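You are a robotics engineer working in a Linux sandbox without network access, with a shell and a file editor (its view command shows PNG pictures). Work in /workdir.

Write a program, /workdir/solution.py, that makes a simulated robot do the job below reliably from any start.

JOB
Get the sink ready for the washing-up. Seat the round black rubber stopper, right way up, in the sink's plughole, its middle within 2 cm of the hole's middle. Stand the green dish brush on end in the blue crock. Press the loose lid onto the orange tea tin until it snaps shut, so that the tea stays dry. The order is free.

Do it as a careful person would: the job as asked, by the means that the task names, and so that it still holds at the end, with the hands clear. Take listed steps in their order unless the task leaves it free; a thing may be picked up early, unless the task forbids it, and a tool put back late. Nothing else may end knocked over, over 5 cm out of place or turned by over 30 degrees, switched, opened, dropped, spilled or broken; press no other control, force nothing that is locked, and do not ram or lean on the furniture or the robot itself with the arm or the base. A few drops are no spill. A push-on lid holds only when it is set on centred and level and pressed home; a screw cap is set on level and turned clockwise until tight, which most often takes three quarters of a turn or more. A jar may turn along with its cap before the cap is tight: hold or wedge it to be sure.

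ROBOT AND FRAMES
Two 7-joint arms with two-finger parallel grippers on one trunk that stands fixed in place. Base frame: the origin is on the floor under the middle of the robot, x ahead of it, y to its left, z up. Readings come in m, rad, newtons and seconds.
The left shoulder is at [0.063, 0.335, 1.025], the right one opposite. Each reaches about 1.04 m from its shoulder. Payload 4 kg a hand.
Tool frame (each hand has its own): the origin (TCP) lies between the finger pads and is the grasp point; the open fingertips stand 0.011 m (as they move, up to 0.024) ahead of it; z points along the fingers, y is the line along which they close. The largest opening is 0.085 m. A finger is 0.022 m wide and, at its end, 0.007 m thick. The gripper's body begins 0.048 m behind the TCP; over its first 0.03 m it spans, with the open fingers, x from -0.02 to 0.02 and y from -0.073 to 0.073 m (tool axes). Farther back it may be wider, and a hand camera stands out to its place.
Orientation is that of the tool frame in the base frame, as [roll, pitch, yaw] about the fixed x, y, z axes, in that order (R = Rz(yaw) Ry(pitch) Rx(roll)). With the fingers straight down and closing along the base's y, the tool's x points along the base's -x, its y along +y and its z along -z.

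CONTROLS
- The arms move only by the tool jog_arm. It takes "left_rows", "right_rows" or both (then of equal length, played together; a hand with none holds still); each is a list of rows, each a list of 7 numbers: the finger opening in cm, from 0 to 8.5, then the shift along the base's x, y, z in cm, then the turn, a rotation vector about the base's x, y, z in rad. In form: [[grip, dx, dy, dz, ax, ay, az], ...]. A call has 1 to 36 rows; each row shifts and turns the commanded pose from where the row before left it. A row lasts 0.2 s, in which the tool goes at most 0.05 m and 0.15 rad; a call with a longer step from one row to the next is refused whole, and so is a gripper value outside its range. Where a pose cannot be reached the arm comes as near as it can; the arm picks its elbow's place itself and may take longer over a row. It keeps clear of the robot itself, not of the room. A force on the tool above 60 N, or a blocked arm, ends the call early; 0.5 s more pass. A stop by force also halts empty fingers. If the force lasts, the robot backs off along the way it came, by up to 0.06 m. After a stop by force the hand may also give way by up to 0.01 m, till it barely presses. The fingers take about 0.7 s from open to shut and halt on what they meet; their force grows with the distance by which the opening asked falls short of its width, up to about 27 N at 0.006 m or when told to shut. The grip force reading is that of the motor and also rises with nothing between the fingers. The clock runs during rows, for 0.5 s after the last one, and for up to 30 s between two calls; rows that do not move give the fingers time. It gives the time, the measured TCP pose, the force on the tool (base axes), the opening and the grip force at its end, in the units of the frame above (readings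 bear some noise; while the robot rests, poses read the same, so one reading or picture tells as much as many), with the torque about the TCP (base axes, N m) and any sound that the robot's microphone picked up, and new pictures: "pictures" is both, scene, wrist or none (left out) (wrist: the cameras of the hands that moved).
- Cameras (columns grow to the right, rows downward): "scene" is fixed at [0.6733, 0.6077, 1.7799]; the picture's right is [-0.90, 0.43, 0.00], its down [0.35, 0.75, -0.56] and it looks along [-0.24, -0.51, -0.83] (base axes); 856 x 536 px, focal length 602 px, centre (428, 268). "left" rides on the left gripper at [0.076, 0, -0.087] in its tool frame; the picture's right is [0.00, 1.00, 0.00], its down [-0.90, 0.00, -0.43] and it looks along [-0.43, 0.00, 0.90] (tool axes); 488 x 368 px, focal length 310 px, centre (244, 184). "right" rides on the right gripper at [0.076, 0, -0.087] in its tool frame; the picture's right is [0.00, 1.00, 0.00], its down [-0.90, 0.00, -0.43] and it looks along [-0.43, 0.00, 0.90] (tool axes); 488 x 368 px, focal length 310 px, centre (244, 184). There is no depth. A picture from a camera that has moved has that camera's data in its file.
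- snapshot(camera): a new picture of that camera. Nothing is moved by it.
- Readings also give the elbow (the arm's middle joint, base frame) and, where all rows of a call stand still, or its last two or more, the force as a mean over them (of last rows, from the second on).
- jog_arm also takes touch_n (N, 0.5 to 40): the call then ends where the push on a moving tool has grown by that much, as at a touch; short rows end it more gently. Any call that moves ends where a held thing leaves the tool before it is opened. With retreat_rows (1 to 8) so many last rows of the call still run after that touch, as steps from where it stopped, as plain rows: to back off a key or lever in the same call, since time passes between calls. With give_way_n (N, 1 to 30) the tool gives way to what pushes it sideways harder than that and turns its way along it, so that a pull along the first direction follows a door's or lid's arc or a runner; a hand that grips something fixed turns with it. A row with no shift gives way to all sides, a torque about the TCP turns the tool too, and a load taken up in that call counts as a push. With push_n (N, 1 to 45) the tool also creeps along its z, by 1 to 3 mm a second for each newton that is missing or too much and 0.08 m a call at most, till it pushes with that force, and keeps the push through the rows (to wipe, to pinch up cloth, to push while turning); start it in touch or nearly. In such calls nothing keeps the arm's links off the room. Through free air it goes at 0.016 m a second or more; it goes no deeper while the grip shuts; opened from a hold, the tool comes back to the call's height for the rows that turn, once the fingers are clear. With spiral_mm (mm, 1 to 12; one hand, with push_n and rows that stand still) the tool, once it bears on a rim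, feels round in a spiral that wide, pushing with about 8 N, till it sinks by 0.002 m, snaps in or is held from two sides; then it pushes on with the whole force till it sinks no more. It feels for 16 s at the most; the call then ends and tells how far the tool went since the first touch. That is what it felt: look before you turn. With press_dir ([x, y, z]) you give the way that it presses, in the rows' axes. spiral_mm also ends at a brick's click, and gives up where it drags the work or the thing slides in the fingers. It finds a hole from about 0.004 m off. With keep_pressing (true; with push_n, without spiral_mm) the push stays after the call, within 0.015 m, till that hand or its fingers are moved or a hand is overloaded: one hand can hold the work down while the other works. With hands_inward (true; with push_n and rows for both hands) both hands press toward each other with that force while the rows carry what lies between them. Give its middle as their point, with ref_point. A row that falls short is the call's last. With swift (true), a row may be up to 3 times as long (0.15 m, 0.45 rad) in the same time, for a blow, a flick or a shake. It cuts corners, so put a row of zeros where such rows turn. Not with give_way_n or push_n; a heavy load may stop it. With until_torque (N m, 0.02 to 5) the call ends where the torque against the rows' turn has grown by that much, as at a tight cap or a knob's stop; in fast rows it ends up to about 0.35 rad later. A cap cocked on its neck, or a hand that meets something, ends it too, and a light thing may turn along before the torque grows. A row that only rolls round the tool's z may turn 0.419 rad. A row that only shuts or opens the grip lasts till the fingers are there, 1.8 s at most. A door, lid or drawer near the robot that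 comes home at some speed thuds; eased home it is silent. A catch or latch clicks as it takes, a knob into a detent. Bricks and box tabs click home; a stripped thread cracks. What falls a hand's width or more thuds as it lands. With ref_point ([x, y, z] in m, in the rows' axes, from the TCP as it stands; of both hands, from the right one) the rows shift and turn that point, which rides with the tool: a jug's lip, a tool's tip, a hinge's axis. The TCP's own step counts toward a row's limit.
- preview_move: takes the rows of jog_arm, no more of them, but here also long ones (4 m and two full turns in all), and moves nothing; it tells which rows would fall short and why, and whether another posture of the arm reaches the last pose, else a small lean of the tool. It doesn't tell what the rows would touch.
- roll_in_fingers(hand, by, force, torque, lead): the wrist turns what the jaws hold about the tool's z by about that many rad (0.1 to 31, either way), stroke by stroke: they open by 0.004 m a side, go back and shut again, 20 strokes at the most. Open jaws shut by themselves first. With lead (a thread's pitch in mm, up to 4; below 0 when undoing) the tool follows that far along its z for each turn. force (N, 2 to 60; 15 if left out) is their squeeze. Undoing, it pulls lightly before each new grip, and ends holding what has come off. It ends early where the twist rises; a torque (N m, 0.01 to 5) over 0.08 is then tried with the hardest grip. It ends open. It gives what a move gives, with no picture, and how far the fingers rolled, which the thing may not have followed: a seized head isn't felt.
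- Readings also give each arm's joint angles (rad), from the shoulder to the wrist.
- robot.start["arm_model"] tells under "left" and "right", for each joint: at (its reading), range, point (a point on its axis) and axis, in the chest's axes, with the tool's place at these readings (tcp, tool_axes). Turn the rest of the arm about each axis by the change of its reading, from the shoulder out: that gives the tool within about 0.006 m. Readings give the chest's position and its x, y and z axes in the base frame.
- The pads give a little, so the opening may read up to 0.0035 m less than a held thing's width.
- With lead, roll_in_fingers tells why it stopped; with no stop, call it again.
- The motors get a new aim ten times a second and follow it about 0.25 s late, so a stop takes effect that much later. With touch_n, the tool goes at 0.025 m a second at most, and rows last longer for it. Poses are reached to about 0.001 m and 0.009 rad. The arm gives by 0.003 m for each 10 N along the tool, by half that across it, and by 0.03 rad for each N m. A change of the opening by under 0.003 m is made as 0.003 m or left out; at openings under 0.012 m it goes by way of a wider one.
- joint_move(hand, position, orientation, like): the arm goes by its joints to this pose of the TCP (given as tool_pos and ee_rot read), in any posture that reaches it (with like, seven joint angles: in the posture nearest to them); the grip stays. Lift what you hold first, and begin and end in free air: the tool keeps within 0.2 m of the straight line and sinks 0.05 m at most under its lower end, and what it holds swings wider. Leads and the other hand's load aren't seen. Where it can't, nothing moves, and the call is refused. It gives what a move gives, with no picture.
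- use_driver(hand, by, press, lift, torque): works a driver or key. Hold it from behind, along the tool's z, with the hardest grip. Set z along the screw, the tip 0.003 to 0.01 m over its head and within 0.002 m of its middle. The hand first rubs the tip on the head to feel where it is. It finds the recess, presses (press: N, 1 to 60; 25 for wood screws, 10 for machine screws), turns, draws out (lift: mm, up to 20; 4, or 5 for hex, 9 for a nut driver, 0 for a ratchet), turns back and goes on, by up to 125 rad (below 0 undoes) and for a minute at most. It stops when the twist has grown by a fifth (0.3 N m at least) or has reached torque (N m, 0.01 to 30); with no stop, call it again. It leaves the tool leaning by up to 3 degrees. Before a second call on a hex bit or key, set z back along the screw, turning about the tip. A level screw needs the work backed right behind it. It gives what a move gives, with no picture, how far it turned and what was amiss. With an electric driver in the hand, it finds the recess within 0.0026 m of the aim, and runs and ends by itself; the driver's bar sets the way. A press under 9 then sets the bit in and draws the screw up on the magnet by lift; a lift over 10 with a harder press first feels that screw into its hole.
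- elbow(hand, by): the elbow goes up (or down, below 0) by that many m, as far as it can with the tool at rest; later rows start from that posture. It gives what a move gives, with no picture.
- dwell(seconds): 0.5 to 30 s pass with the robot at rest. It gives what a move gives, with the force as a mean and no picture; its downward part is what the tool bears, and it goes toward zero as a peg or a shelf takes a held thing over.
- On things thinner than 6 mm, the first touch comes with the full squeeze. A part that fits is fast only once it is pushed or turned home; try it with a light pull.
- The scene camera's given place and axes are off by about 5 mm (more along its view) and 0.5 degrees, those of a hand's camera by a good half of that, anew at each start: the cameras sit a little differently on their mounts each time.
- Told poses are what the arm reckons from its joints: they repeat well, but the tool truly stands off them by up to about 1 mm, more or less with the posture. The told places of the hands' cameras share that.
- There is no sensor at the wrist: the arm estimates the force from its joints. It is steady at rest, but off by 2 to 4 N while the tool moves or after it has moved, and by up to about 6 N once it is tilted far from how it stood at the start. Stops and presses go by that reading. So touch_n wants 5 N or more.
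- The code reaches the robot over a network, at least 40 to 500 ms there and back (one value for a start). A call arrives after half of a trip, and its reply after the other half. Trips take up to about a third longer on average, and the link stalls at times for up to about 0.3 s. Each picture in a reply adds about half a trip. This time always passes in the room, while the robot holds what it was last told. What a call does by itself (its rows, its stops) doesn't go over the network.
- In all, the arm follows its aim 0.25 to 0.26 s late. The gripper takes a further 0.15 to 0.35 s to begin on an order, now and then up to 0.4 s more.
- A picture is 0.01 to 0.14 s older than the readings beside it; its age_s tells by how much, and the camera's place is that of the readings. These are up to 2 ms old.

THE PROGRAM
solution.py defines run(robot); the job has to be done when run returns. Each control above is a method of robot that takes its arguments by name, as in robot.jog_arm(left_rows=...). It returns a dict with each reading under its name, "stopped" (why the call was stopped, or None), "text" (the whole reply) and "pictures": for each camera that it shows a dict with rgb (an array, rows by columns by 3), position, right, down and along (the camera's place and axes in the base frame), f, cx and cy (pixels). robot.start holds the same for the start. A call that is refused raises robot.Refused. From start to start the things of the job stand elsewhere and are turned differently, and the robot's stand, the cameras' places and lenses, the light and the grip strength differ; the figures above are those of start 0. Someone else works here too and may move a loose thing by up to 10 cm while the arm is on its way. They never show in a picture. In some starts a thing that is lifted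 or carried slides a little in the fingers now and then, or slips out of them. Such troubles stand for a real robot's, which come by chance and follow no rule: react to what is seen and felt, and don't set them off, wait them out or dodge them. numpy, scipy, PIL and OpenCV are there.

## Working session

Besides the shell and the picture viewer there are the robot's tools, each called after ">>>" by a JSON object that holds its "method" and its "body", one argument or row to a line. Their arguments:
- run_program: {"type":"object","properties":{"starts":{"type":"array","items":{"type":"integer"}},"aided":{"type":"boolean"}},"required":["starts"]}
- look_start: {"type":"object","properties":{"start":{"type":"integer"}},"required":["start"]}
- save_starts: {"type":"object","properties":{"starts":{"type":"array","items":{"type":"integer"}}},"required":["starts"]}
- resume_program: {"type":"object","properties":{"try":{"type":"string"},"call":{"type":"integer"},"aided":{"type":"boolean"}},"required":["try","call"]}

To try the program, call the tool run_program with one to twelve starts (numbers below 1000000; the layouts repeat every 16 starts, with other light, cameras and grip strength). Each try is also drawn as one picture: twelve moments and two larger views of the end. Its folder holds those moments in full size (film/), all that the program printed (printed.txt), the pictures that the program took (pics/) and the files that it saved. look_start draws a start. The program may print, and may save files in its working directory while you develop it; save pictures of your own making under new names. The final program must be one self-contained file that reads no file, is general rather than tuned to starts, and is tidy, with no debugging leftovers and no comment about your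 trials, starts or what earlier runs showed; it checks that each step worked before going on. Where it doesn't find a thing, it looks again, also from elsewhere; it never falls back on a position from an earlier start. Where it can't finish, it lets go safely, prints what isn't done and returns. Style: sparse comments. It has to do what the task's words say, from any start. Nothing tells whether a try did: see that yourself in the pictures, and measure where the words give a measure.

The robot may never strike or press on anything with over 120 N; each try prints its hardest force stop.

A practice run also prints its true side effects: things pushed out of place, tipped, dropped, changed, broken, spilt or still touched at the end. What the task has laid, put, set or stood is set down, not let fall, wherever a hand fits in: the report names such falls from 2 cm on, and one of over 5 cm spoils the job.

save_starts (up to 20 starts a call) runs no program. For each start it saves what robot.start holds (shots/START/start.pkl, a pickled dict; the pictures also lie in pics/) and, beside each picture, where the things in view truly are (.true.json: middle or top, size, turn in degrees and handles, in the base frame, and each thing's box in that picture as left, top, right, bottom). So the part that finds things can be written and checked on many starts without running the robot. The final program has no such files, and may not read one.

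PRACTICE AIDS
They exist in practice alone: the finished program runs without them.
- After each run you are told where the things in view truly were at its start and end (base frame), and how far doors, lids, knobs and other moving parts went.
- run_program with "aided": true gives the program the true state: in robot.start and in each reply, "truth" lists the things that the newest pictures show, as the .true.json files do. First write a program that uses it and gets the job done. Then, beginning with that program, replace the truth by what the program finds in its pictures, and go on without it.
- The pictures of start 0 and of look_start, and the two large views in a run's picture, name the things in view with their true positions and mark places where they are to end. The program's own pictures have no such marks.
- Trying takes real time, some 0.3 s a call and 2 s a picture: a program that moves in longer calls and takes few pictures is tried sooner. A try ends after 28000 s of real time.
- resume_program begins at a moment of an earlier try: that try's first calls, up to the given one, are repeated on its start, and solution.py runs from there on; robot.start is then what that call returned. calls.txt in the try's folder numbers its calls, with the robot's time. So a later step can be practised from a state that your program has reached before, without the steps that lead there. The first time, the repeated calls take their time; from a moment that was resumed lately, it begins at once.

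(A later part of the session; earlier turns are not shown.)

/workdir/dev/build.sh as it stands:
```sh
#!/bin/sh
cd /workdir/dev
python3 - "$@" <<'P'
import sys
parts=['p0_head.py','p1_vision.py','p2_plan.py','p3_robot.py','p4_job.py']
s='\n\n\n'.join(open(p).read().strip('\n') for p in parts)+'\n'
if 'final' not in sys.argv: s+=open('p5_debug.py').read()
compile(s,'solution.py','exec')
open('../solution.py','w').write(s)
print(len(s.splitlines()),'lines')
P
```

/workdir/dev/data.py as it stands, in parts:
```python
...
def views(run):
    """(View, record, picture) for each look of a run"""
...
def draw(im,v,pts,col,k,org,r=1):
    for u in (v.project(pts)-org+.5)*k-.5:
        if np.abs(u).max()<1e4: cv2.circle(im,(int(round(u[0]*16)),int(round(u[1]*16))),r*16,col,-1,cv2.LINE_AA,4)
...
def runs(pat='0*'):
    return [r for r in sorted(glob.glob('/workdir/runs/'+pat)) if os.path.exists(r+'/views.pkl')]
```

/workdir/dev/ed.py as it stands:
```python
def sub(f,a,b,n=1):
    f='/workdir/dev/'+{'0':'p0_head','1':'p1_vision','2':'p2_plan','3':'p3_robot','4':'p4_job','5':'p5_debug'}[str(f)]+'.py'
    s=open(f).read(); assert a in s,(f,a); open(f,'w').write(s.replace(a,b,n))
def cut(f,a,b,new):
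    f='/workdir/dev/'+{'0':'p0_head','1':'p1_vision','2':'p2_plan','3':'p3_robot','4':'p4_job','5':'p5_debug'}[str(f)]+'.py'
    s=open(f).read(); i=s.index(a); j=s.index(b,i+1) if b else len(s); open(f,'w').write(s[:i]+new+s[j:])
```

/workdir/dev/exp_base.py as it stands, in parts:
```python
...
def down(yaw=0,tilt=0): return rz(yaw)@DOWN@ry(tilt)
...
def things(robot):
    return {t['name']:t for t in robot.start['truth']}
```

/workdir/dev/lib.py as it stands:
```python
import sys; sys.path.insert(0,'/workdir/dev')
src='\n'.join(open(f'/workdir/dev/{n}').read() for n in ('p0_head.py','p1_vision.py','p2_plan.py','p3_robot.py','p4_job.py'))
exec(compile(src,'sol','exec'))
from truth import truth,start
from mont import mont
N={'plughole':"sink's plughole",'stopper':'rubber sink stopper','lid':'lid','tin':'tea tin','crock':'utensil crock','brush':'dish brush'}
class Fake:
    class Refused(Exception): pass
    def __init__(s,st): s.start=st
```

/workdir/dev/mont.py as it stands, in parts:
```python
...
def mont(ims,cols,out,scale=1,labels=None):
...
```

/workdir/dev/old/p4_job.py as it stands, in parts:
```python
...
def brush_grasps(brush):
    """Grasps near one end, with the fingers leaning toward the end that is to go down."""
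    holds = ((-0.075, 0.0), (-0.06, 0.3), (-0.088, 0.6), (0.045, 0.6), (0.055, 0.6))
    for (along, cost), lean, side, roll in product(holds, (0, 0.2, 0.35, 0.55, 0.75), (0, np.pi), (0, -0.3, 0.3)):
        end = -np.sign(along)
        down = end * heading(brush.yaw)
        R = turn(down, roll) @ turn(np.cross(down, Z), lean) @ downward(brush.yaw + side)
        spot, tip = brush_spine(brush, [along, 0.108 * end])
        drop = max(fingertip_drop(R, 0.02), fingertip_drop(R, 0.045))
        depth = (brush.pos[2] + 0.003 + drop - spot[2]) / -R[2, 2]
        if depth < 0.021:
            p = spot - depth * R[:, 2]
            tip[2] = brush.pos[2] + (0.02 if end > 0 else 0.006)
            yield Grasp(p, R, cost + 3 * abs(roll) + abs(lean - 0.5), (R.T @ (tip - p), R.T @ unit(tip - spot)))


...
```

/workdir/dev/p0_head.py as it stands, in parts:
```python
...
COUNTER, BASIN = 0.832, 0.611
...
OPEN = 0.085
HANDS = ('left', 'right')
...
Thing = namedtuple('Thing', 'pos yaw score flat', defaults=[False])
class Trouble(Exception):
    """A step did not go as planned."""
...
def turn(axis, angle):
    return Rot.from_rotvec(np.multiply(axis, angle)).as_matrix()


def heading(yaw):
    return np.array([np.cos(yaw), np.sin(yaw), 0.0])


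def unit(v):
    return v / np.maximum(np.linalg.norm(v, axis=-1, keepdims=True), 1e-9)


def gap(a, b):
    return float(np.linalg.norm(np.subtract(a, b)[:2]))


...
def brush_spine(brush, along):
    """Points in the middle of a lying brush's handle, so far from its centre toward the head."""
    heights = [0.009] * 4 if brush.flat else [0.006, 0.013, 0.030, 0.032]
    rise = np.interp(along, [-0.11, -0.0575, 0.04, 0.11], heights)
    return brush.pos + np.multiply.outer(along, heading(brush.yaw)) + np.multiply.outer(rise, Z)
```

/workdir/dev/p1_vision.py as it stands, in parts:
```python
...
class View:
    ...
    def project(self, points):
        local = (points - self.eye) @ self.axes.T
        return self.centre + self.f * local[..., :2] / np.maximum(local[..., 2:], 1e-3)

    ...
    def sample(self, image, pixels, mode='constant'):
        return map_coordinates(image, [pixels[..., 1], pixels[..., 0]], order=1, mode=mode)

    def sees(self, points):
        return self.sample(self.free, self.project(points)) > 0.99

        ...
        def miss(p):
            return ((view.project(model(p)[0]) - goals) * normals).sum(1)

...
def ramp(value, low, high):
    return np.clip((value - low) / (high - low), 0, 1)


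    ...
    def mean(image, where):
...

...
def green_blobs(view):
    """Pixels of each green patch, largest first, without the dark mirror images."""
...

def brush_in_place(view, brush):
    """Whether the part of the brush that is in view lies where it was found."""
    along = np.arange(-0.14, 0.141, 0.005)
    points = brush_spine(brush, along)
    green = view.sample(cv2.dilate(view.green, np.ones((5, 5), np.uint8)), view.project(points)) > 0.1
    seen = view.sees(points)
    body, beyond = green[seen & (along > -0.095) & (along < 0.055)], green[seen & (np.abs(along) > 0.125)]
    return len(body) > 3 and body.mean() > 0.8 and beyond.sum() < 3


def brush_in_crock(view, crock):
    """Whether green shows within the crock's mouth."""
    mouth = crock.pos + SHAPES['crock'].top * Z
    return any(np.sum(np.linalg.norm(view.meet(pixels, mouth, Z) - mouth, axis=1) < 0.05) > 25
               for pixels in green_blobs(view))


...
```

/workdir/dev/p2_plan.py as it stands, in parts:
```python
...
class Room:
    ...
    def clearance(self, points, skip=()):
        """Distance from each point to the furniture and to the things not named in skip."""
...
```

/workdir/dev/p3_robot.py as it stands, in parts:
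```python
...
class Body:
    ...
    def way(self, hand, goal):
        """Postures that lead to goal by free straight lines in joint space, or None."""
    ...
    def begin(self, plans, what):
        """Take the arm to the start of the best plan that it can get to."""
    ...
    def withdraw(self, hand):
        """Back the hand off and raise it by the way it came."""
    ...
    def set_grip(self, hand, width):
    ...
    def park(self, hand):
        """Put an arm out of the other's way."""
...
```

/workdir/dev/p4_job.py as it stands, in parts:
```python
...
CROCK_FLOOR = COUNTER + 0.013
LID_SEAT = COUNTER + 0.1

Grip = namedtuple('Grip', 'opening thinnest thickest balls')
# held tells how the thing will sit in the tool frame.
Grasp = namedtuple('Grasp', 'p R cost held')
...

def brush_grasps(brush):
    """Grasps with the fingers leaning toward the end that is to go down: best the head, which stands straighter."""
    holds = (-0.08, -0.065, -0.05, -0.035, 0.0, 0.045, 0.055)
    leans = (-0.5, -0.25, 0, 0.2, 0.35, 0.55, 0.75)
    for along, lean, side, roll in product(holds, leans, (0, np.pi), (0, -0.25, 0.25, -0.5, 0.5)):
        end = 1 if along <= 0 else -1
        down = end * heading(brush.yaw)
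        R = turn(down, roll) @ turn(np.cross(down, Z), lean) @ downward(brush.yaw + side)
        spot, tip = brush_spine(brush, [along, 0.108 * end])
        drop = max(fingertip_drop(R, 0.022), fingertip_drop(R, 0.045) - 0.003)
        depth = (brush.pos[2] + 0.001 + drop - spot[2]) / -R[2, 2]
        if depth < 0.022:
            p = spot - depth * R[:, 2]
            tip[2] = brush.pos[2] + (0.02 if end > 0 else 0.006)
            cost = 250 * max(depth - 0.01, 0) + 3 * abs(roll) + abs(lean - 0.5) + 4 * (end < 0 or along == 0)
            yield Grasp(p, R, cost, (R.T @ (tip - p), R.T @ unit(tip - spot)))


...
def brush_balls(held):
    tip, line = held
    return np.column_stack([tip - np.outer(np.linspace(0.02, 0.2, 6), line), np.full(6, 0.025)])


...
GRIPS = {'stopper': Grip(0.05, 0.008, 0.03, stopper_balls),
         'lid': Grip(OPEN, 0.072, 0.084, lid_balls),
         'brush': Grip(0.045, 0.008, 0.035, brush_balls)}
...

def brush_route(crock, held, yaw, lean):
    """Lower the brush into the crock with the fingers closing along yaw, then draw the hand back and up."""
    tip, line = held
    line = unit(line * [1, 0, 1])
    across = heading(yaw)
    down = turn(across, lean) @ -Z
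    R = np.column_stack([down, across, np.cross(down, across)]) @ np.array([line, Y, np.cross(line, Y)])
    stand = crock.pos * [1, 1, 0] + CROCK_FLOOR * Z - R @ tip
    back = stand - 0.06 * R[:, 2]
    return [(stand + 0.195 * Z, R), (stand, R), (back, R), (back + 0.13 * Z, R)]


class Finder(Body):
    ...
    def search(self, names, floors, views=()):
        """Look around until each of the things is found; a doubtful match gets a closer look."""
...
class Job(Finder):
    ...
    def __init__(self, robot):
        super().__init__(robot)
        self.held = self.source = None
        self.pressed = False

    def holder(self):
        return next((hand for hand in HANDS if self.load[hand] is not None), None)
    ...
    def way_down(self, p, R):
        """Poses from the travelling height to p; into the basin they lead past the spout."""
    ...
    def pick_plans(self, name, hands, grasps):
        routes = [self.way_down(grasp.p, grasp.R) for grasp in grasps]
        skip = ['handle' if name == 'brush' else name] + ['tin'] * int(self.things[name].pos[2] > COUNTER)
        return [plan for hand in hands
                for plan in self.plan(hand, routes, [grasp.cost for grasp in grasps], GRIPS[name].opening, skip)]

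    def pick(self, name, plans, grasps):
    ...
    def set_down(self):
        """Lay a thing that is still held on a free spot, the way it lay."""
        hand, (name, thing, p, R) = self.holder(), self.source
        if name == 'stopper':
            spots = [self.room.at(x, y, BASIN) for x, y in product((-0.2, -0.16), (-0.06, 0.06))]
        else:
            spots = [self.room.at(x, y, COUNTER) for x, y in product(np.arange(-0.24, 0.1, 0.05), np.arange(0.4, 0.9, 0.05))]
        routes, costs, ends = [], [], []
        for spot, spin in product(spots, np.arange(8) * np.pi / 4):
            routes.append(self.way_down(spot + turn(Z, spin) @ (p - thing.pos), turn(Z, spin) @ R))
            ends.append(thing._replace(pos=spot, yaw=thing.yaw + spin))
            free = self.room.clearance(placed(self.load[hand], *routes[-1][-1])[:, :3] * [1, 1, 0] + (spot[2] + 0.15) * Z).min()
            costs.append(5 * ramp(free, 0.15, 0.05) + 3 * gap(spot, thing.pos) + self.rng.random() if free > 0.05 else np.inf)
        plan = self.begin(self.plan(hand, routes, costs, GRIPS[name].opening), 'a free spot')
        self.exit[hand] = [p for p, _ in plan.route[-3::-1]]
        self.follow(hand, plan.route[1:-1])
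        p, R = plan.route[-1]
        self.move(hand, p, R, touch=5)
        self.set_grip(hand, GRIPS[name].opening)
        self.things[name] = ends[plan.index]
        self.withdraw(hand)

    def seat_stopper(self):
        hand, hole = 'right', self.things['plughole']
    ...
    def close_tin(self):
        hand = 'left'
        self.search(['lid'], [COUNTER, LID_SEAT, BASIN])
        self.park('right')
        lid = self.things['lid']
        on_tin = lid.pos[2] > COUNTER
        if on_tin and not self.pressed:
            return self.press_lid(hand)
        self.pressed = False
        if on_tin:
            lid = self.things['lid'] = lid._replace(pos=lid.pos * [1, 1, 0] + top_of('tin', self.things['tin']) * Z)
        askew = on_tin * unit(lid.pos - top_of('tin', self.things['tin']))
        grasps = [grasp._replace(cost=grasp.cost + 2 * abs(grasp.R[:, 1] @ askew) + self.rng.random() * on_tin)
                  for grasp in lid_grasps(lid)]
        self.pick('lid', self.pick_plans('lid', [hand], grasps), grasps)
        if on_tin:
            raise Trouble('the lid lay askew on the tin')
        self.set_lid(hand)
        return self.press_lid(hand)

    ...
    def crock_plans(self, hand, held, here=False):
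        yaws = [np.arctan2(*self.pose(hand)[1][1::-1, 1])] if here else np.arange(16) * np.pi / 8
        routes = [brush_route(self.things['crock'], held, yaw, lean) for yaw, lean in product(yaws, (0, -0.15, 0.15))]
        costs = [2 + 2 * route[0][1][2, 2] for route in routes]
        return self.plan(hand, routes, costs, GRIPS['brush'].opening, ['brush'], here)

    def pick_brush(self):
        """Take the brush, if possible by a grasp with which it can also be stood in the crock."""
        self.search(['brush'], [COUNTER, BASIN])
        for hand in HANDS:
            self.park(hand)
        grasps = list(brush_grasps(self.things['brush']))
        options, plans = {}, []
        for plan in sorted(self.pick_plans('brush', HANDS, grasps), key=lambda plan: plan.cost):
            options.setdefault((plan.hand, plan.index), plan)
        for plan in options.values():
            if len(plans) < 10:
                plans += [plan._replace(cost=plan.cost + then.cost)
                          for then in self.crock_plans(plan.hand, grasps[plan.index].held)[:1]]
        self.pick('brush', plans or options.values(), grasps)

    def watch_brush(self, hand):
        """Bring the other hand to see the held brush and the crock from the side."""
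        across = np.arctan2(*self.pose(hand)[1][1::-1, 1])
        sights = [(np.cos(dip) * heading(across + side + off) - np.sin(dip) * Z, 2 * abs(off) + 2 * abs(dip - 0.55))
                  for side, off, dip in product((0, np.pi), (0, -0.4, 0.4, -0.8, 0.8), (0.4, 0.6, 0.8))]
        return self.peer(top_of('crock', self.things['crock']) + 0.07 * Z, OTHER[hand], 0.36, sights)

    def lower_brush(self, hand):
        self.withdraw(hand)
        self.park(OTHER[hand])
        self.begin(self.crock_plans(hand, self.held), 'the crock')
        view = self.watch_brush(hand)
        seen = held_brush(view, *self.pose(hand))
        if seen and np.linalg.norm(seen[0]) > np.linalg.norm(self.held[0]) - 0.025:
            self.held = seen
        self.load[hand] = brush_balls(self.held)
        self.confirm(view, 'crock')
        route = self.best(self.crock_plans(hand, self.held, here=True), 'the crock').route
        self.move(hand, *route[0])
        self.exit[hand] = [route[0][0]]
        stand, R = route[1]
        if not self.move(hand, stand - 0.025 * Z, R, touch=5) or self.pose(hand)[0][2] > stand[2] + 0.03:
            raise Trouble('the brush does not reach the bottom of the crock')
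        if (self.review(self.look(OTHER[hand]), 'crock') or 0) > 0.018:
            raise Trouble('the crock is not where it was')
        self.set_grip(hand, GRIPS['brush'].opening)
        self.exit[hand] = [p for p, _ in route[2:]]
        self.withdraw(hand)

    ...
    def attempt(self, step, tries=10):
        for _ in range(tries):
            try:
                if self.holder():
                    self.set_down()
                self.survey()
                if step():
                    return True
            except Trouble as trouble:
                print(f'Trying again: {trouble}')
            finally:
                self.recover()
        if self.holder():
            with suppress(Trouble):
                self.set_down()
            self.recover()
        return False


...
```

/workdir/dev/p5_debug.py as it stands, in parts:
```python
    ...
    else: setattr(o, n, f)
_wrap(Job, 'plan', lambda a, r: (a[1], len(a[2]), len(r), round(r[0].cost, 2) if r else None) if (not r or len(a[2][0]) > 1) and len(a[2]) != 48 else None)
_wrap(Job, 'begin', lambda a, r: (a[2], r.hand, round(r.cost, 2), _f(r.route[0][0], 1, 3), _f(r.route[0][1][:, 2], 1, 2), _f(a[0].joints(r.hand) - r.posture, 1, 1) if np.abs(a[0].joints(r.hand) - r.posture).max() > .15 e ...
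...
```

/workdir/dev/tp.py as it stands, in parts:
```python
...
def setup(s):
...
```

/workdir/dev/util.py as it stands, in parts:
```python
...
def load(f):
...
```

```bash
cd /workdir; for s in 62 58 57 63; do echo "== $s"; grep -E "picked brush|held_brush|TROUBLE no free|begin \('the crock|plan \('[a-z]*', 3,|match crock" runs/013_start$s/log.txt | grep -v "begin TROUBLE" | head -9 | cut -c1-150; done; for d in runs/013*; do echo "${d##*/} $(grep 'picked brush' $d/log.txt | tail -1 | cut -d' ' -f4-) $(grep 'T dish brush' $d/log.txt | tail -2 | tr -s ' ' | cut -d' ' -f5- | tr '\n' ' ')"; done; grep -H SLID runs/013*/log.txt | cut -c1-120
```

```text
== 62
[3]   match crock 0.832 0.83 [0.364, 0.148] ([2.9, 0.4], '')
[90] picked brush [[137.7, -0.0, 92.8], [870.8, -0.0, 491.7]]
[95] begin ('the crock', 'right', (1.6), [0.359, 0.159, 1.206], [-0.3, 0.73, -0.62], '') 0.4s
[98] held_brush ([136.0, 0.0, 71.6], [0.93, -0.0, 0.37]) 0.0s
[98]   match crock 0.832 0.85 [0.368, 0.147] ([7.0, -1.3], '')
[98] plan ('right', 3, 0, None) 0.0s
[98] stand_brush TROUBLE no free way to the crock
[128] picked brush [[137.7, -0.0, 92.8], [870.8, -0.0, 491.7]]
[132] begin ('the crock', 'right', (1.6), [0.363, 0.158, 1.206], [-0.3, 0.73, -0.62], '') 0.0s
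== 58
[4]   match crock 0.832 0.91 [0.367, -0.07] ([1.9, 0.1], '')
[87] picked brush [[106.7, -0.8, 113.3], [745.7, -5.3, 666.2]]
[92] begin ('the crock', 'left', (1.78), [0.377, -0.069, 1.195], [0.64, -0.0, -0.77], '') 0.3s
[95] held_brush ([110.8, -0.0, 98.2], [0.82, -0.0, 0.57]) 0.0s
[95]   match crock 0.832 0.94 [0.365, -0.076] ([-0.2, -6.4], '')
[95] plan ('left', 3, 0, None) 0.0s
[95] stand_brush TROUBLE no free way to the crock
[122] picked brush [[-137.7, -0.0, 92.8], [-870.8, -0.0, 491.7]]
[127] begin ('the crock', 'left', (1.7), [0.36, -0.087, 1.206], [-0.3, -0.73, -0.62], '') 0.0s
== 57
[4]   match crock 0.832 0.95 [0.505, 0.143] ([2.6, 0.8], '')
[90] picked brush [[-173.0, -0.0, 4.9], [-998.9, -0.0, -46.2]]
[95] begin ('the crock', 'left', (4.47), [0.505, 0.156, 1.213], [-0.0, -1.0, 0.05], '') 0.3s
[101] held_brush ([-160.5, -0.0, -17.7], [-0.98, 0.0, -0.18]) 0.0s
[101]   match crock 0.832 0.88 [0.502, 0.143] ([0.2, 1.1], '')
[101] plan ('left', 3, 0, None) 0.0s
[101] stand_brush TROUBLE no free way to the crock
[127] picked brush [[137.7, -0.0, 92.8], [870.8, 0.0, 491.7]]
[132] begin ('the crock', 'left', (1.55), [0.507, 0.132, 1.206], [0.3, -0.73, -0.62], '') 0.3s
== 63
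[4]   match crock 0.832 0.53 [0.399, 0.211] ([2.8, -0.5], '')
[4]   match crock 0.832 0.55 [0.4, 0.208] ([3.5, -4.3], '')
[90] picked brush [[137.7, -0.0, 92.8], [870.8, -0.0, 491.7]]
[95] begin ('the crock', 'right', (1.6), [0.41, 0.212, 1.206], [0.73, 0.3, -0.62], '') 0.3s
[98] held_brush ([141.4, -0.0, 78.7], [0.92, -0.0, 0.38]) 0.0s
[98]   match crock 0.832 0.87 [0.396, 0.211] ([0.1, -1.5], '')
[98] plan ('right', 3, 0, None) 0.0s
[98] stand_brush TROUBLE no free way to the crock
[126] picked brush [[137.7, 0.0, 92.8], [870.8, 0.0, 491.7]]
013_start49 [[-137.7, 0.0, 92.8], [-870.8, 0.0, 491.7]] [0.609, 0.002, 0.946] 6.0 104 [0.59, 0.0, 0.941] 6.0 114 
013_start56 [[137.7, 0.0, 92.8], [870.8, 0.0, 491.7]] [0.365, 0.018, 0.945] -114.0 105 [0.373, 0.035, 0.94] -114.0 115 
013_start57 [[137.7, -0.0, 92.8], [870.8, 0.0, 491.7]] [0.499, 0.153, 0.947] -69.0 103 [0.492, 0.172, 0.941] -69.0 114 
013_start58 [[137.7, 0.0, 92.8], [870.8, 0.0, 491.7]] [0.368, -0.072, 0.945] -117.0 105 [0.379, -0.05, 0.938] -118.0 119 
013_start60 [[126.2, 0.0, 102.2], [765.6, 0.0, 643.3]] [0.385, 0.196, 0.952] -89.0 82 [0.382, 0.168, 0.94] -94.0 53 
013_start62 [[119.5, -0.0, 119.5], [755.8, 0.0, 654.9]] [0.654, 0.083, 0.885] 96.0 1 [0.651, 0.113, 0.852] 96.0 1 
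013_start63 [[119.5, 0.0, 119.5], [755.8, -0.0, 654.9]] [0.392, 0.207, 0.948] 18.0 101 [0.368, 0.198, 0.941] 19.0 115 
013_start64 [[118.2, 6.0, 100.7], [763.2, 38.6, 645.0]] [0.39, 0.127, 0.952] 25.0 74 [0.409, 0.138, 0.946] 27.0 62 
runs/013_start49/log.txt:[216] SLID brush [-3.0, 1.0, 3.0] tilt 5 z 1.066 after 29.3
runs/013_start56/log.txt:[90] SLID brush [-4.0, -0.0, 3.0] tilt 93 z 1.138 after 22.9
runs/013_start64/log.txt:[50] SLID lid [1.0, 0.0, 8.0] tilt 11 z 0.953 after 10.4
runs/013_start64/log.txt:[58] SLID lid [-0.0, -1.0, 6.0] tilt 1 z 1.057 after 24.8
```

```bash
cd /workdir; grep -E "brush" runs/013_start49/log.txt | sed -n 2,32p | cut -c1-150; echo; sed -n '/picked lid/,/close_tin (True/p' runs/013_start64/log.txt | cut -c1-190 | head -50
```

```text
[0]   match brush 0.832 0.45 [0.537, 0.113] ([-165.5, -66.7], (-158.0))
[0]   match brush 0.832 1.0 [0.704, 0.184] ([1.8, 3.8], (0.3))
[82]   match brush 0.832 1.0 [0.7, 0.178] ([-2.2, -2.3], (0.3))
[86] begin ('the brush', 'left', (4.87), [0.628, 0.161, 1.077], [0.66, 0.16, -0.73], '') 0.0s
[87] brush_in_place True 0.0s
[90] brush_in_place False 0.0s
[90]   match brush 0.832 0.45 [0.695, 0.178] ([-7.2, -2.3], (0.7))
[90] stand_brush TROUBLE the brush is not where it was
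[96]   match brush 0.832 1.0 [0.7, 0.178] ([-2.2, -2.2], (0.2))
[100] begin ('the brush', 'left', (4.82), [0.628, 0.161, 1.077], [0.66, 0.16, -0.73], '') 0.0s
[101] brush_in_place True 0.0s
[104] brush_in_place False 0.0s
[104]   match brush 0.832 0.45 [0.695, 0.178] ([-6.6, -2.3], (0.7))
[104] stand_brush TROUBLE the brush is not where it was
[110]   match brush 0.832 1.0 [0.702, 0.176] ([-0.4, -4.1], (0.3))
[116] begin ('the brush', 'right', (5.2), [0.629, 0.159, 1.077], [0.66, 0.16, -0.73], '') 0.3s
[117] brush_in_place True 0.0s
[120] brush_in_place False 0.0s
[120]   match brush 0.832 0.45 [0.695, 0.178] ([-7.3, -1.9], (0.5))
[120] stand_brush TROUBLE the brush is not where it was
[129]   match brush 0.832 1.0 [0.701, 0.176] ([-0.5, -4.1], (0.3))
[133] begin ('the brush', 'left', (5.18), [0.629, 0.159, 1.077], [0.66, 0.16, -0.73], '') 0.0s
[134] brush_in_place True 0.0s
[137] brush_in_place False 0.0s
[137]   match brush 0.832 0.45 [0.695, 0.178] ([-6.7, -2.0], (0.8))
[137] stand_brush TROUBLE the brush is not where it was
[143]   match brush 0.832 1.0 [0.7, 0.178] ([-2.1, -2.5], (0.2))
[147] begin ('the brush', 'left', (4.85), [0.628, 0.161, 1.077], [0.66, 0.16, -0.73], '') 0.0s
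[148] brush_in_place True 0.0s
[151] brush_in_place False 0.0s
[151]   match brush 0.832 0.45 [0.695, 0.178] ([-6.9, -2.2], (0.7))

[44] picked lid [0.0, 14.2, 0.0]
[45]    T lid [0.531, 0.37, 0.897] -90.0 0
[46]    T lid [0.531, 0.369, 1.072] -90.0 0
[46] plan ('left', 8, 50, (0.09)) 0.0s
[47]    T lid [0.592, 0.158, 1.04] -89.0 0
[47] begin ('the tin', 'left', (0.09), [0.592, 0.157, 1.049], [0.0, 0.0, -1.0], '') 0.0s
[48] held_lid ([0.0, 14.2, 0.0], [1.8, 17.1, 0.0], [2.7, 0.6, 9.5]) 0.0s
[48]   match tin 0.832 0.88 [0.592, 0.206] ([1.0, -1.2], (0.3))
[49]    T lid [0.586, 0.212, 0.976] -90.0 11
[50]    T lid [0.587, 0.213, 0.953] -90.0 11
[50] SLID lid [1.0, 0.0, 8.0] tilt 11 z 0.953 after 10.4
[51]    T tea tin [0.595, 0.202, 0.889] 86.0 1
[51]    T lid [0.594, 0.205, 0.953] -90.0 12
[52]    stop jog_arm stopped in row 4 (left hand): the force on the tool changed by as much None [0.5941, 0.2017, 0.9661] [0.1, 1.8, -0.5]
[53]    stop jog_arm stopped in row 4 (left hand): the force on the tool changed by as much None [0.5945, 0.2014, 0.966] [0.2, 3.2, 1.0]
[53] close_tin TROUBLE the lid does not slip over the rim
[55]    T lid [0.595, 0.204, 0.982] -89.0 4
[56]    T lid [0.593, 0.159, 1.035] -89.0 4
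[57] plan ('left', 560, 991, (0.41)) 1.0s
[58]    T lid [0.554, 0.461, 1.057] -90.0 1
[58] SLID lid [-0.0, -1.0, 6.0] tilt 1 z 1.057 after 24.8
[58] begin ('a free spot', 'left', (0.41), [0.554, 0.458, 1.077], [0.0, 0.0, -1.0], '') 0.0s
[59]    T lid [0.553, 0.459, 0.871] -90.0 0
[60]    T lid [0.554, 0.46, 0.841] -90.0 0
[60]    stop jog_arm stopped in row 2 (left hand): the force on the tool changed by as much None [0.5543, 0.458, 0.8613] [1.0, 1.2, 1.3]
[64] begin ('a place to look from', 'left', (0.15), [0.554, 0.409, 1.074], [-0.0, 0.28, -0.96], '') 0.0s
[65]   match lid 0.832 0.93 [0.556, 0.458] ([1.8, -1.9], (-0.9))
[65]   match lid 0.9319999999999999 0.61 [0.566, 0.468] ([12.0, 8.0], (-5.0))
[65] plan ('left', 12, 59, (0.07)) 0.1s
[66] begin ('the lid', 'left', (0.07), [0.556, 0.458, 1.077], [0.0, 0.0, -1.0], '') 0.0s
[67]   match lid 0.832 0.92 [0.558, 0.456] ([4.2, -4.0], (-0.4))
[69]   match lid 0.832 0.9 [0.555, 0.458] ([1.2, -1.7], (-0.9))
[73] set_grip ('left', 0, 0.0816, [0.5553, 0.4583, 0.8478]) 0.0s
[74]    T lid [0.555, 0.46, 0.866] -90.0 0
[74] picked lid [0.0, 14.2, 0.0]
[75]    T lid [0.555, 0.46, 0.896] -90.0 0
[76]    T lid [0.556, 0.459, 1.07] -91.0 0
[76] plan ('left', 8, 51, (0.09)) 0.0s
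[77]    T lid [0.592, 0.157, 1.042] -90.0 0
[77] begin ('the tin', 'left', (0.09), [0.592, 0.156, 1.049], [0.0, 0.0, -1.0], '') 0.0s
[78] held_lid ([0.0, 14.2, 0.0], [2.1, 14.9, 0.0], [2.6, 0.6, 6.0]) 0.0s
[78]   match tin 0.832 0.85 [0.597, 0.201] ([0.4, -0.9], (0.4))
[79]    T lid [0.603, 0.207, 0.976] -91.0 11
[80]    T lid [0.604, 0.207, 0.957] -92.0 11
[81]    T tea tin [0.594, 0.198, 0.889] 87.0 0
[81]    T lid [0.596, 0.199, 0.957] -92.0 11
[82]    T lid [0.594, 0.198, 0.949] -92.0 0
[83]    T lid [0.594, 0.198, 0.94] -92.0 0
[83]    stop jog_arm stopped in row 6 (left hand): the force on the tool changed by as much None [0.594, 0.196, 0.9472] [1.4, 0.7, 2.6]
[86]   match lid 0.9319999999999999 0.91 [0.595, 0.196] ([0.7, -1.6], (-0.6))
```

```bash
cd /workdir/dev; cat > v1.py <<'E'
from data import *
ims=[]
for r,calls in (('013_start49',(90,)),('013_start60',None),('013_start64',None)):
    log=open(f'/workdir/runs/{r}/log.txt').read()
    import re
    c=int(re.findall(r'\[(\d+)\] brush_in_place False',log)[0])
    v=[v for v in views('/workdir/runs/'+r) if v.rec['call']==c][0]
    t=v.rec['truth']['dish brush']; b=Thing(np.array([*t['centre'][:2],COUNTER]),np.radians(t['yaw']),1)
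    print(r,c,t['centre'],[l for l in log.splitlines() if 'T dish' in l][:1])
    im=v.rgb[...,::-1].copy(); im[v.free==0]//=2
    al=np.arange(-0.14,0.141,0.005); P=brush_spine(b,al)
    draw(im,v,P[np.abs(al)<.125],(0,255,255),1,0); draw(im,v,P[np.abs(al)>.125],(0,0,255),1,0,2)
    ims.append(im)
mont(ims,3,'/workdir/view/m.png')
E
python3 v1.py && echo ok
```

```text
013_start49 90 [0.702, 0.18, 0.851] ['[202]    T dish brush [0.702, 0.179, 0.876] 15.0 0']
013_start60 78 [0.686, 0.192, 0.851] ['[77]    T dish brush [0.686, 0.192, 0.851] 178.0 0']
013_start64 105 [0.699, 0.24, 0.851] ['[125]    T dish brush [0.697, 0.24, 0.876] 76.0 5']
ok
```

View /workdir/view/m.png

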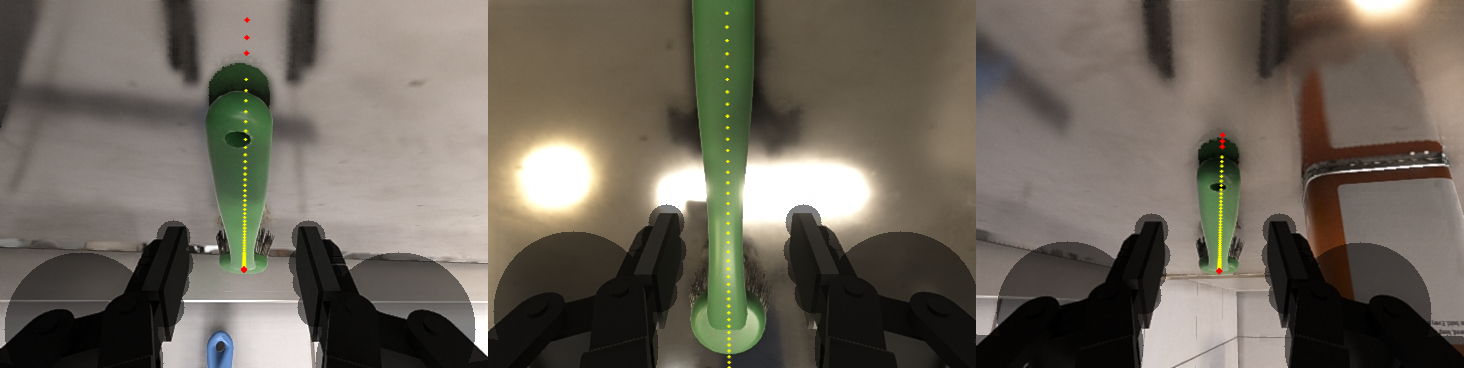

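```bash
cd /workdir/dev; cat > e4.py <<'E'
from ed import *
cut(1,"def brush_in_place(","def brush_in_crock(",'''def brush_in_place(view, brush):
    """Whether the part of the brush that is in view lies where it was found."""
    along = np.arange(-0.18, 0.181, 0.005)
    points = brush_spine(brush, along)
    mask = np.zeros_like(view.free)
    for pixels in green_blobs(view):
        mask[tuple(pixels.T[::-1].astype(int))] = 1
    green = view.sample(cv2.dilate(mask, np.ones((7, 7), np.uint8)), view.project(points)) > 0.5
    seen = view.sees(points)
    ends = brush_spine(brush, 0.11 * np.sign(along))
    clear = np.linalg.norm(np.cross(ends - view.eye, unit(points - view.eye)), axis=1) > 0.016
    body, beyond = green[seen & (along > -0.092) & (along < 0.055)], green[seen & clear & (np.abs(along) > 0.11)]
    return len(body) > 3 and body.mean() > 0.85 and beyond.sum() < 2


''')
sub(4,"""            tip[2] = brush.pos[2] + (0.02 if end > 0 else 0.006)
""","""            bulge = (brush.pos[2] + 0.02 - tip[2]) * (end > 0) * Z
""")
sub(4,"(R.T @ (tip - p), R.T @ unit(tip - spot)))","np.array([tip - p, unit(tip - spot), bulge]) @ R)")
sub(4,"""    tip, line = held
    return np.column_stack([tip - np.outer""","""    tip, line, _ = held
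    return np.column_stack([tip - np.outer""")
sub(4,"def brush_route(crock, held, yaw, lean):","def brush_route(crock, held, yaw, lean, shift):")
sub(4,"""    tip, line = held
    line = unit(line * [1, 0, 1])""","""    tip, line, bulge = held
    line = unit(line * [1, 0, 1])""")
sub(4,"CROCK_FLOOR * Z - R @ tip\n","CROCK_FLOOR * Z - R @ (tip + bulge) + shift * np.cross(across, Z)\n")
sub(4,"""        routes = [brush_route(self.things['crock'], held, yaw, lean) for yaw, lean in product(yaws, (0, -0.15, 0.15))]
        costs = [2 + 2 * route[0][1][2, 2] for route in routes]
""","""        ways = list(product(yaws, (0, -0.1, 0.1, -0.2, 0.2), (0, -0.007, 0.007) if here else [0]))
        routes = [brush_route(self.things['crock'], held, *way) for way in ways]
        costs = [2 + 2 * route[0][1][2, 2] + 2 * abs(way[1]) + 50 * abs(way[2]) for route, way in zip(routes, ways)]
""")
sub(4,"            self.held = seen\n","            self.held[:2] = seen\n")
sub(5,"len(a[2]) != 48","len(a[2]) != 80")
E
python3 e4.py; cat > tb2.py <<'E'
from data import *
rng=np.random.default_rng(0); n=0; fp=0; miss=[]
for r in runs('01[23]*'):
    if '012_start56' in r: continue
    for v in views(r)[8:60]:
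        t=v.rec['truth'].get('dish brush')
        if not t or t['centre'][2]>.86 or v.rec['held'] is not None: continue
        b=Thing(np.array([*t['centre'][:2],COUNTER]),np.radians(t['yaw']),1)
        if gap(v.rec['pose'][0],b.pos)>.13 or v.rec['pose'][0][2]>1.08 or v.rec['width']>.08 and v.rec['pose'][0][2]<1: continue
        n+=1
        for k in range(2):
            if not brush_in_place(v,b._replace(pos=b.pos+rng.normal(size=3)*[.002,.002,0])): fp+=1; print(r[-11:],v.rec['call'],v.rec['pose'][0].round(2))
        miss.append([brush_in_place(v,b._replace(pos=b.pos+d*heading(b.yaw+a))) for d,a in ((.03,0),(-.03,0),(.05,0),(-.05,0),(.015,1.57),(.025,1.57))])
print(n,fp,np.mean(miss,0).round(2))
E
timeout 500 python3 tb2.py; (timeout 200 python3 tr2.py 3 0 8 > /tmp/a.txt & timeout 200 python3 tr2.py 3 8 16 > /tmp/b.txt; wait); cat /tmp/a.txt /tmp/b.txt
```

```text
012_start51 102 [0.61 0.02 0.9 ]
012_start51 102 [0.61 0.02 0.9 ]
013_start60 75 [0.64 0.19 1.08]
013_start60 75 [0.64 0.19 1.08]
143 4 [0.18 0.63 0.14 0.1  0.   0.  ]
0: [r H -153,134 3.2 5.7] [r H 128,111 1.7 3.5] [r H 115,105 3.0 6.1] 3.2s
1: [l H -144,83 1.3 4.8] [r H -153,134 3.2 6.4] [l H -144,83 1.3 3.7] 2.8s
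2: [r T 103,123 4.2 7.0] [l T -103,123 4.2 7.1] [l H -173,35 3.4 7.1] 3.4s
3: [l H 128,111 1.7 3.4] [r T 103,123 4.2 6.9] [l H 144,83 1.3 4.9] 3.2s
4: [r T 126,102 4.0 6.8] [r T 103,127 5.0 7.8] [l T -103,123 4.2 6.9] 3.3s
5: [l T -126,102 4.0 6.7] [l T -126,102 4.0 6.7] [l H -173,35 3.4 6.4] 4.1s
6: [l H 174,30 1.5 5.5] [l H 115,99 0.8 4.6] [l H 188,-7 1.7 6.9] 3.8s
7: [l T 126,102 4.0 6.7] [l H -188,-7 1.7 5.7] [l T 126,102 4.0 6.8] 4.2s
8: [l H 128,111 1.7 3.6] [l H 144,83 1.3 3.8] [l H 128,111 1.7 3.5] 3.2s
9: [l T 126,102 4.0 7.0] [l T 126,102 4.0 6.8] [l T 126,102 4.0 6.7] 4.5s
10: [l H -144,88 3.3 5.7] [l H 173,35 3.4 6.3] [l H 144,88 3.3 5.7] 3.0s
11: [l T 126,102 4.0 6.9] [l T 126,102 4.0 6.9] [l T 126,102 4.0 6.9] 3.5s
12: [l H -188,-7 1.7 6.3] [l H -188,-7 1.7 6.9] [l H -188,-7 1.7 6.9] 6.0s
13: [l H -144,88 3.3 5.7] [l H 128,111 1.7 3.5] [r T 105,130 5.8 8.3] 3.0s
14: [r H 144,83 1.3 3.8] [r H 144,83 1.3 3.9] [r H 144,83 1.3 3.8] 3.4s
15: [r H 144,83 1.3 4.0] [r H 169,57 1.7 4.1] [r H 144,83 1.3 3.9] 4.3s
```

```bash
cd /workdir/dev; cat > e5.py <<'E'
from ed import *
cut(1,"    mask = np.zeros_like(view.free)","def brush_in_crock(",'''    bright = np.zeros_like(view.free)
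    for pixels in green_blobs(view):
        bright[tuple(pixels.T[::-1].astype(int))] = 1
    ends = brush_spine(brush, 0.11 * np.sign(along))
    clear = np.linalg.norm(np.cross(ends - view.eye, unit(points - view.eye)), axis=1) > 0.016
    pixels, seen = view.project(points), view.sees(points)
    body = view.sample(cv2.dilate(view.green, np.ones((7, 7), np.uint8)), pixels[seen & (along > -0.092) & (along < 0.055)])
    beyond = view.sample(bright, pixels[seen & clear & (np.abs(along) > 0.11)])
    return len(body) > 3 and np.mean(body > 0.1) > 0.85 and beyond.sum() < 1.5


''')
cut(4,"def brush_grasps(","    leans = (-0.5",'''def brush_grasps(brush, holds):
    """Grasps at these places along the brush, whose longer end is then the one to go down."""
''')
sub(4,"end = 1 if along <= 0 else -1","end = -np.sign(along)")
sub(4," + 4 * (end < 0 or along == 0)","")
sub(4,"LID_SEAT = COUNTER + 0.1\n","LID_SEAT = COUNTER + 0.1\n# Places to hold the brush, from its middle toward its head.\nHANDLE, NECK = (-0.08, -0.065, -0.05, -0.035), (0.01, 0.045, 0.055)\n")
cut(4,"    def pick_brush(","    def watch_brush(",'''    def standing_plans(self, grasps):
        """Plans for those grasps with which the brush can also be stood in the crock."""
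        options, plans = {}, []
        for plan in sorted(self.pick_plans('brush', HANDS, grasps), key=lambda plan: plan.cost):
            options.setdefault((plan.hand, plan.index), plan)
        for plan in list(options.values())[:40]:
            if len(plans) < 10:
                plans += [plan._replace(cost=plan.cost + then.cost)
                          for then in self.crock_plans(plan.hand, grasps[plan.index].held)[:1]]
        return plans

    def pick_brush(self):
        """Take the brush by the handle, as it stands straighter on its head; if it lies badly for that, turn it first."""
        for holds, dearest in ((HANDLE, 5.5), (HANDLE, 7), (HANDLE + NECK, np.inf)):
            self.search(['brush'], [COUNTER, BASIN])
            for hand in HANDS:
                self.park(hand)
            grasps = list(brush_grasps(self.things['brush'], holds))
            plans = [plan for plan in self.standing_plans(grasps) if plan.cost < dearest]
            if plans:
                return self.pick('brush', plans, grasps)
            grasps = list(brush_grasps(self.things['brush'], HANDLE + NECK))
            self.pick('brush', self.pick_plans('brush', HANDS, grasps), grasps)
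            self.set_down()
        raise Trouble('no grasp takes the brush to the crock')

''')
cut(4,"        routes, costs, ends = [], [], []","        plan = self.begin(self.plan(hand, routes, costs, GRIPS[name].opening), 'a free spot')",'''        ends = [thing._replace(pos=spot, yaw=thing.yaw + spin) for spot, spin in product(spots, np.arange(12) * np.pi / 6)]
        routes, costs = [], []
        for end in ends:
            spin = turn(Z, end.yaw - thing.yaw)
            routes.append(self.way_down(end.pos + spin @ (p - thing.pos), spin @ R))
            span = np.outer(np.linspace(-0.16, 0.11, 8), heading(end.yaw)) * (name == 'brush')
            free = self.room.clearance(end.pos + span + 0.14 * Z).min()
            costs.append(5 * ramp(free, 0.14, 0.06) + 3 * gap(end.pos, thing.pos) + self.rng.random()
                         + 2 * (1 - np.cos(end.yaw)) * (name == 'brush') if free > 0.06 else np.inf)
''')
sub(4,"""        self.things[name] = ends[plan.index]
        self.withdraw(hand)
""","""        self.things[name] = ends[plan.index]
        self.withdraw(hand)
        self.set_grip(hand, OPEN)
""")
sub(4,"""        return [plan for hand in hands
                for plan in self.plan(hand, routes, [grasp.cost for grasp in grasps], GRIPS[name].opening, skip)]
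""","""        costs = [grasp.cost + 0.4 * self.setbacks * self.rng.random() for grasp in grasps]
        return [plan for hand in hands for plan in self.plan(hand, routes, costs, GRIPS[name].opening, skip)]
""")
sub(4," + self.rng.random() * on_tin)\n                  for grasp",") for grasp")
sub(4,"        self.pressed = False\n","        self.pressed = False\n        self.setbacks = 0\n")
sub(4,"        for _ in range(tries):\n            try:","        for self.setbacks in range(tries):\n            try:")
E
python3 e5.py; timeout 500 python3 tb2.py; cat > tr2.py <<'E'
from tp import *
rng=np.random.default_rng(0)
K=int(sys.argv[1]); flat=len(sys.argv)>4
for s in range(int(sys.argv[2]),int(sys.argv[3])):
    j=setup(s)
    del j.things['lid']
    t0=j.things['brush']; out=f'{s}:'
    j.search=lambda *a:None
    j.follow=j.move=lambda *a,**k:None
    def sg(h,w): j.load[h]=None
    j.set_grip=sg; j.withdraw=lambda h:None
    def pick(name,plans,grasps):
        global out
        p=j.begin(plans,'brush'); g=grasps[p.index]; t=j.things.pop('brush')
        j.source=name,t,g.p,g.R; j.load[p.hand]=brush_balls(g.held)
        out+=f" {p.hand[0]}{'H' if g.held[2].any() else 'T'} {g.held[0][0]*1000:.0f},{g.held[0][2]*1000:.0f} {g.cost:.1f}/{p.cost:.1f}"
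    j.pick=pick
    t1=time.process_time()
    for k in range(K):
        while True:
            t=t0._replace(pos=t0.pos+heading(rng.uniform(0,7))*rng.uniform(.04,.1),yaw=t0.yaw+rng.normal()*.3,flat=flat) if k else t0._replace(flat=flat)
            pts=brush_spine(t,np.linspace(-.11,.11,12))+.04*Z
            if not k or j.room.clearance(pts,['brush']).min()>.02: break
        j.things['brush']=t; out+=' ['
        j.load=dict.fromkeys(HANDS)
        try: j.pick_brush()
        except Trouble as e: out+=' !!'+str(e)
        out+=']'
    print(out,f'{(time.process_time()-t1)/K:.1f}s',flush=True)
E
(timeout 400 python3 tr2.py 3 0 8 > /tmp/a.txt 2>&1 & timeout 400 python3 tr2.py 3 8 16 > /tmp/b.txt 2>&1; wait); cat /tmp/a.txt /tmp/b.txt
```

```text
143 0 [0.55 0.99 0.17 0.12 0.   0.  ]
0: [ lT 105,60 0.2/0.9 lH 144,83 1.3/4.0] [ rH 128,111 1.7/3.5] [ lT 91,84 0.8/1.1 rH 144,83 1.3/3.7] 5.2s
1: [ lH -144,83 1.3/4.8] [ lT -153,22 1.2/2.0 rH -144,83 1.3/3.7] [ lH 144,83 1.3/3.7] 3.7s
2: [ lT -105,64 0.9/1.2 lH 144,83 1.3/5.1] [ lT 105,60 0.2/0.7 lH -144,83 1.3/5.1] [ rT 118,97 0.1/1.1 lH 188,-7 1.7/6.6] 7.3s
3: [ lH 128,111 1.7/3.4] [ lT -164,-21 0.8/1.2 lH 144,83 1.3/3.6] [ lH 174,30 1.5/5.1] 3.7s
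4: [ rT 118,97 0.1/0.9 lH 169,57 1.7/4.0] [ rT 119,103 1.6/2.5 lH 144,83 1.3/3.7] [ lT 91,80 0.1/0.7 rH 144,83 1.3/3.9] 5.8s
5: [ lT 91,80 0.1/0.7 rH 128,111 1.7/3.6] [ lT -105,60 0.2/0.5 lH 144,83 1.3/4.2] [ rT 91,80 0.1/0.7 lH 128,111 1.7/3.4] 7.5s
6: [ lH 143,24 0.3/0.6 rH 144,83 1.3/3.9] [ lH 144,83 1.3/4.5] [ lH 143,24 0.3/0.6 rH 144,83 1.3/3.6] 6.8s
7: [ lT 105,60 0.2/0.4 rH -169,57 1.7/4.0] [ lT 105,60 0.2/0.4 rH -144,83 1.3/3.7] [ lT 105,60 0.2/0.4 rH -144,83 1.3/3.7] 7.3s
8: [ lH 128,111 1.7/3.6] [ lH 144,83 1.3/3.7] [ lH 144,83 1.3/3.7] 2.6s
9: [ lT 105,60 0.2/0.4 lH -144,83 1.3/3.7] [ lT 105,60 0.2/0.4 lH -144,83 1.3/3.6] [ lT -105,60 0.2/0.4 lH -144,83 1.3/3.9] 7.4s
10: [ rT 118,97 0.1/0.8 lH 144,83 1.3/3.8] [ lT -105,64 0.9/1.1 lH 144,83 1.3/3.7] [ rT 118,97 0.1/0.9 lH -144,83 1.3/3.7] 7.4s
11: [ lT 105,60 0.2/0.4 lH -144,83 1.3/3.8] [ lT 105,60 0.2/0.4 rH 128,111 1.7/3.5] [ lT 105,60 0.2/0.4 lH -144,83 1.3/3.8] 6.3s
12: [ lT 112,43 0.3/0.6 rH 144,83 1.3/3.9] [ lT 105,60 0.2/0.4 rH 144,83 1.3/3.8] [ lT 112,43 0.3/0.6 rH 144,83 1.3/3.8] 9.4s
13: [ rT 91,80 0.1/0.6 lH -144,88 3.3/5.7] [ lH 128,111 1.7/3.4] [ rT 119,103 1.6/2.5 lH 128,111 1.7/3.3] 5.3s
14: [ rH -144,83 1.3/3.8] [ rH -144,83 1.3/3.9] [ rH -144,83 1.3/3.8] 3.3s
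15: [ rH 144,83 1.3/3.9] [ rH 169,57 1.7/4.0] [ rH -144,83 1.3/3.7] 3.7s
```

```bash
cd /workdir/dev; ./build.sh; cat > sb.sh <<'E'
#!/bin/sh
for d in /workdir/runs/$1*; do echo "${d##*_} snap:$(grep -c ' snap ' $d/log.txt) $(grep 'picked brush' $d/log.txt | cut -d' ' -f4-6 | tr -d '[] ' | tr '\n' ' ') held $(grep 'held_brush' $d/log.txt | tail -1 | cut -d' ' -f3-5 | tr -d '[]( ') tilt $(grep 'T dish brush' $d/log.txt | tail -2 | awk '{print $NF}' | tr '\n' ' ')"; grep -E "REFUSED|SLID" $d/log.txt | cut -c1-110 | head -5; done
E
chmod +x sb.sh
```

```text
1382 lines
```

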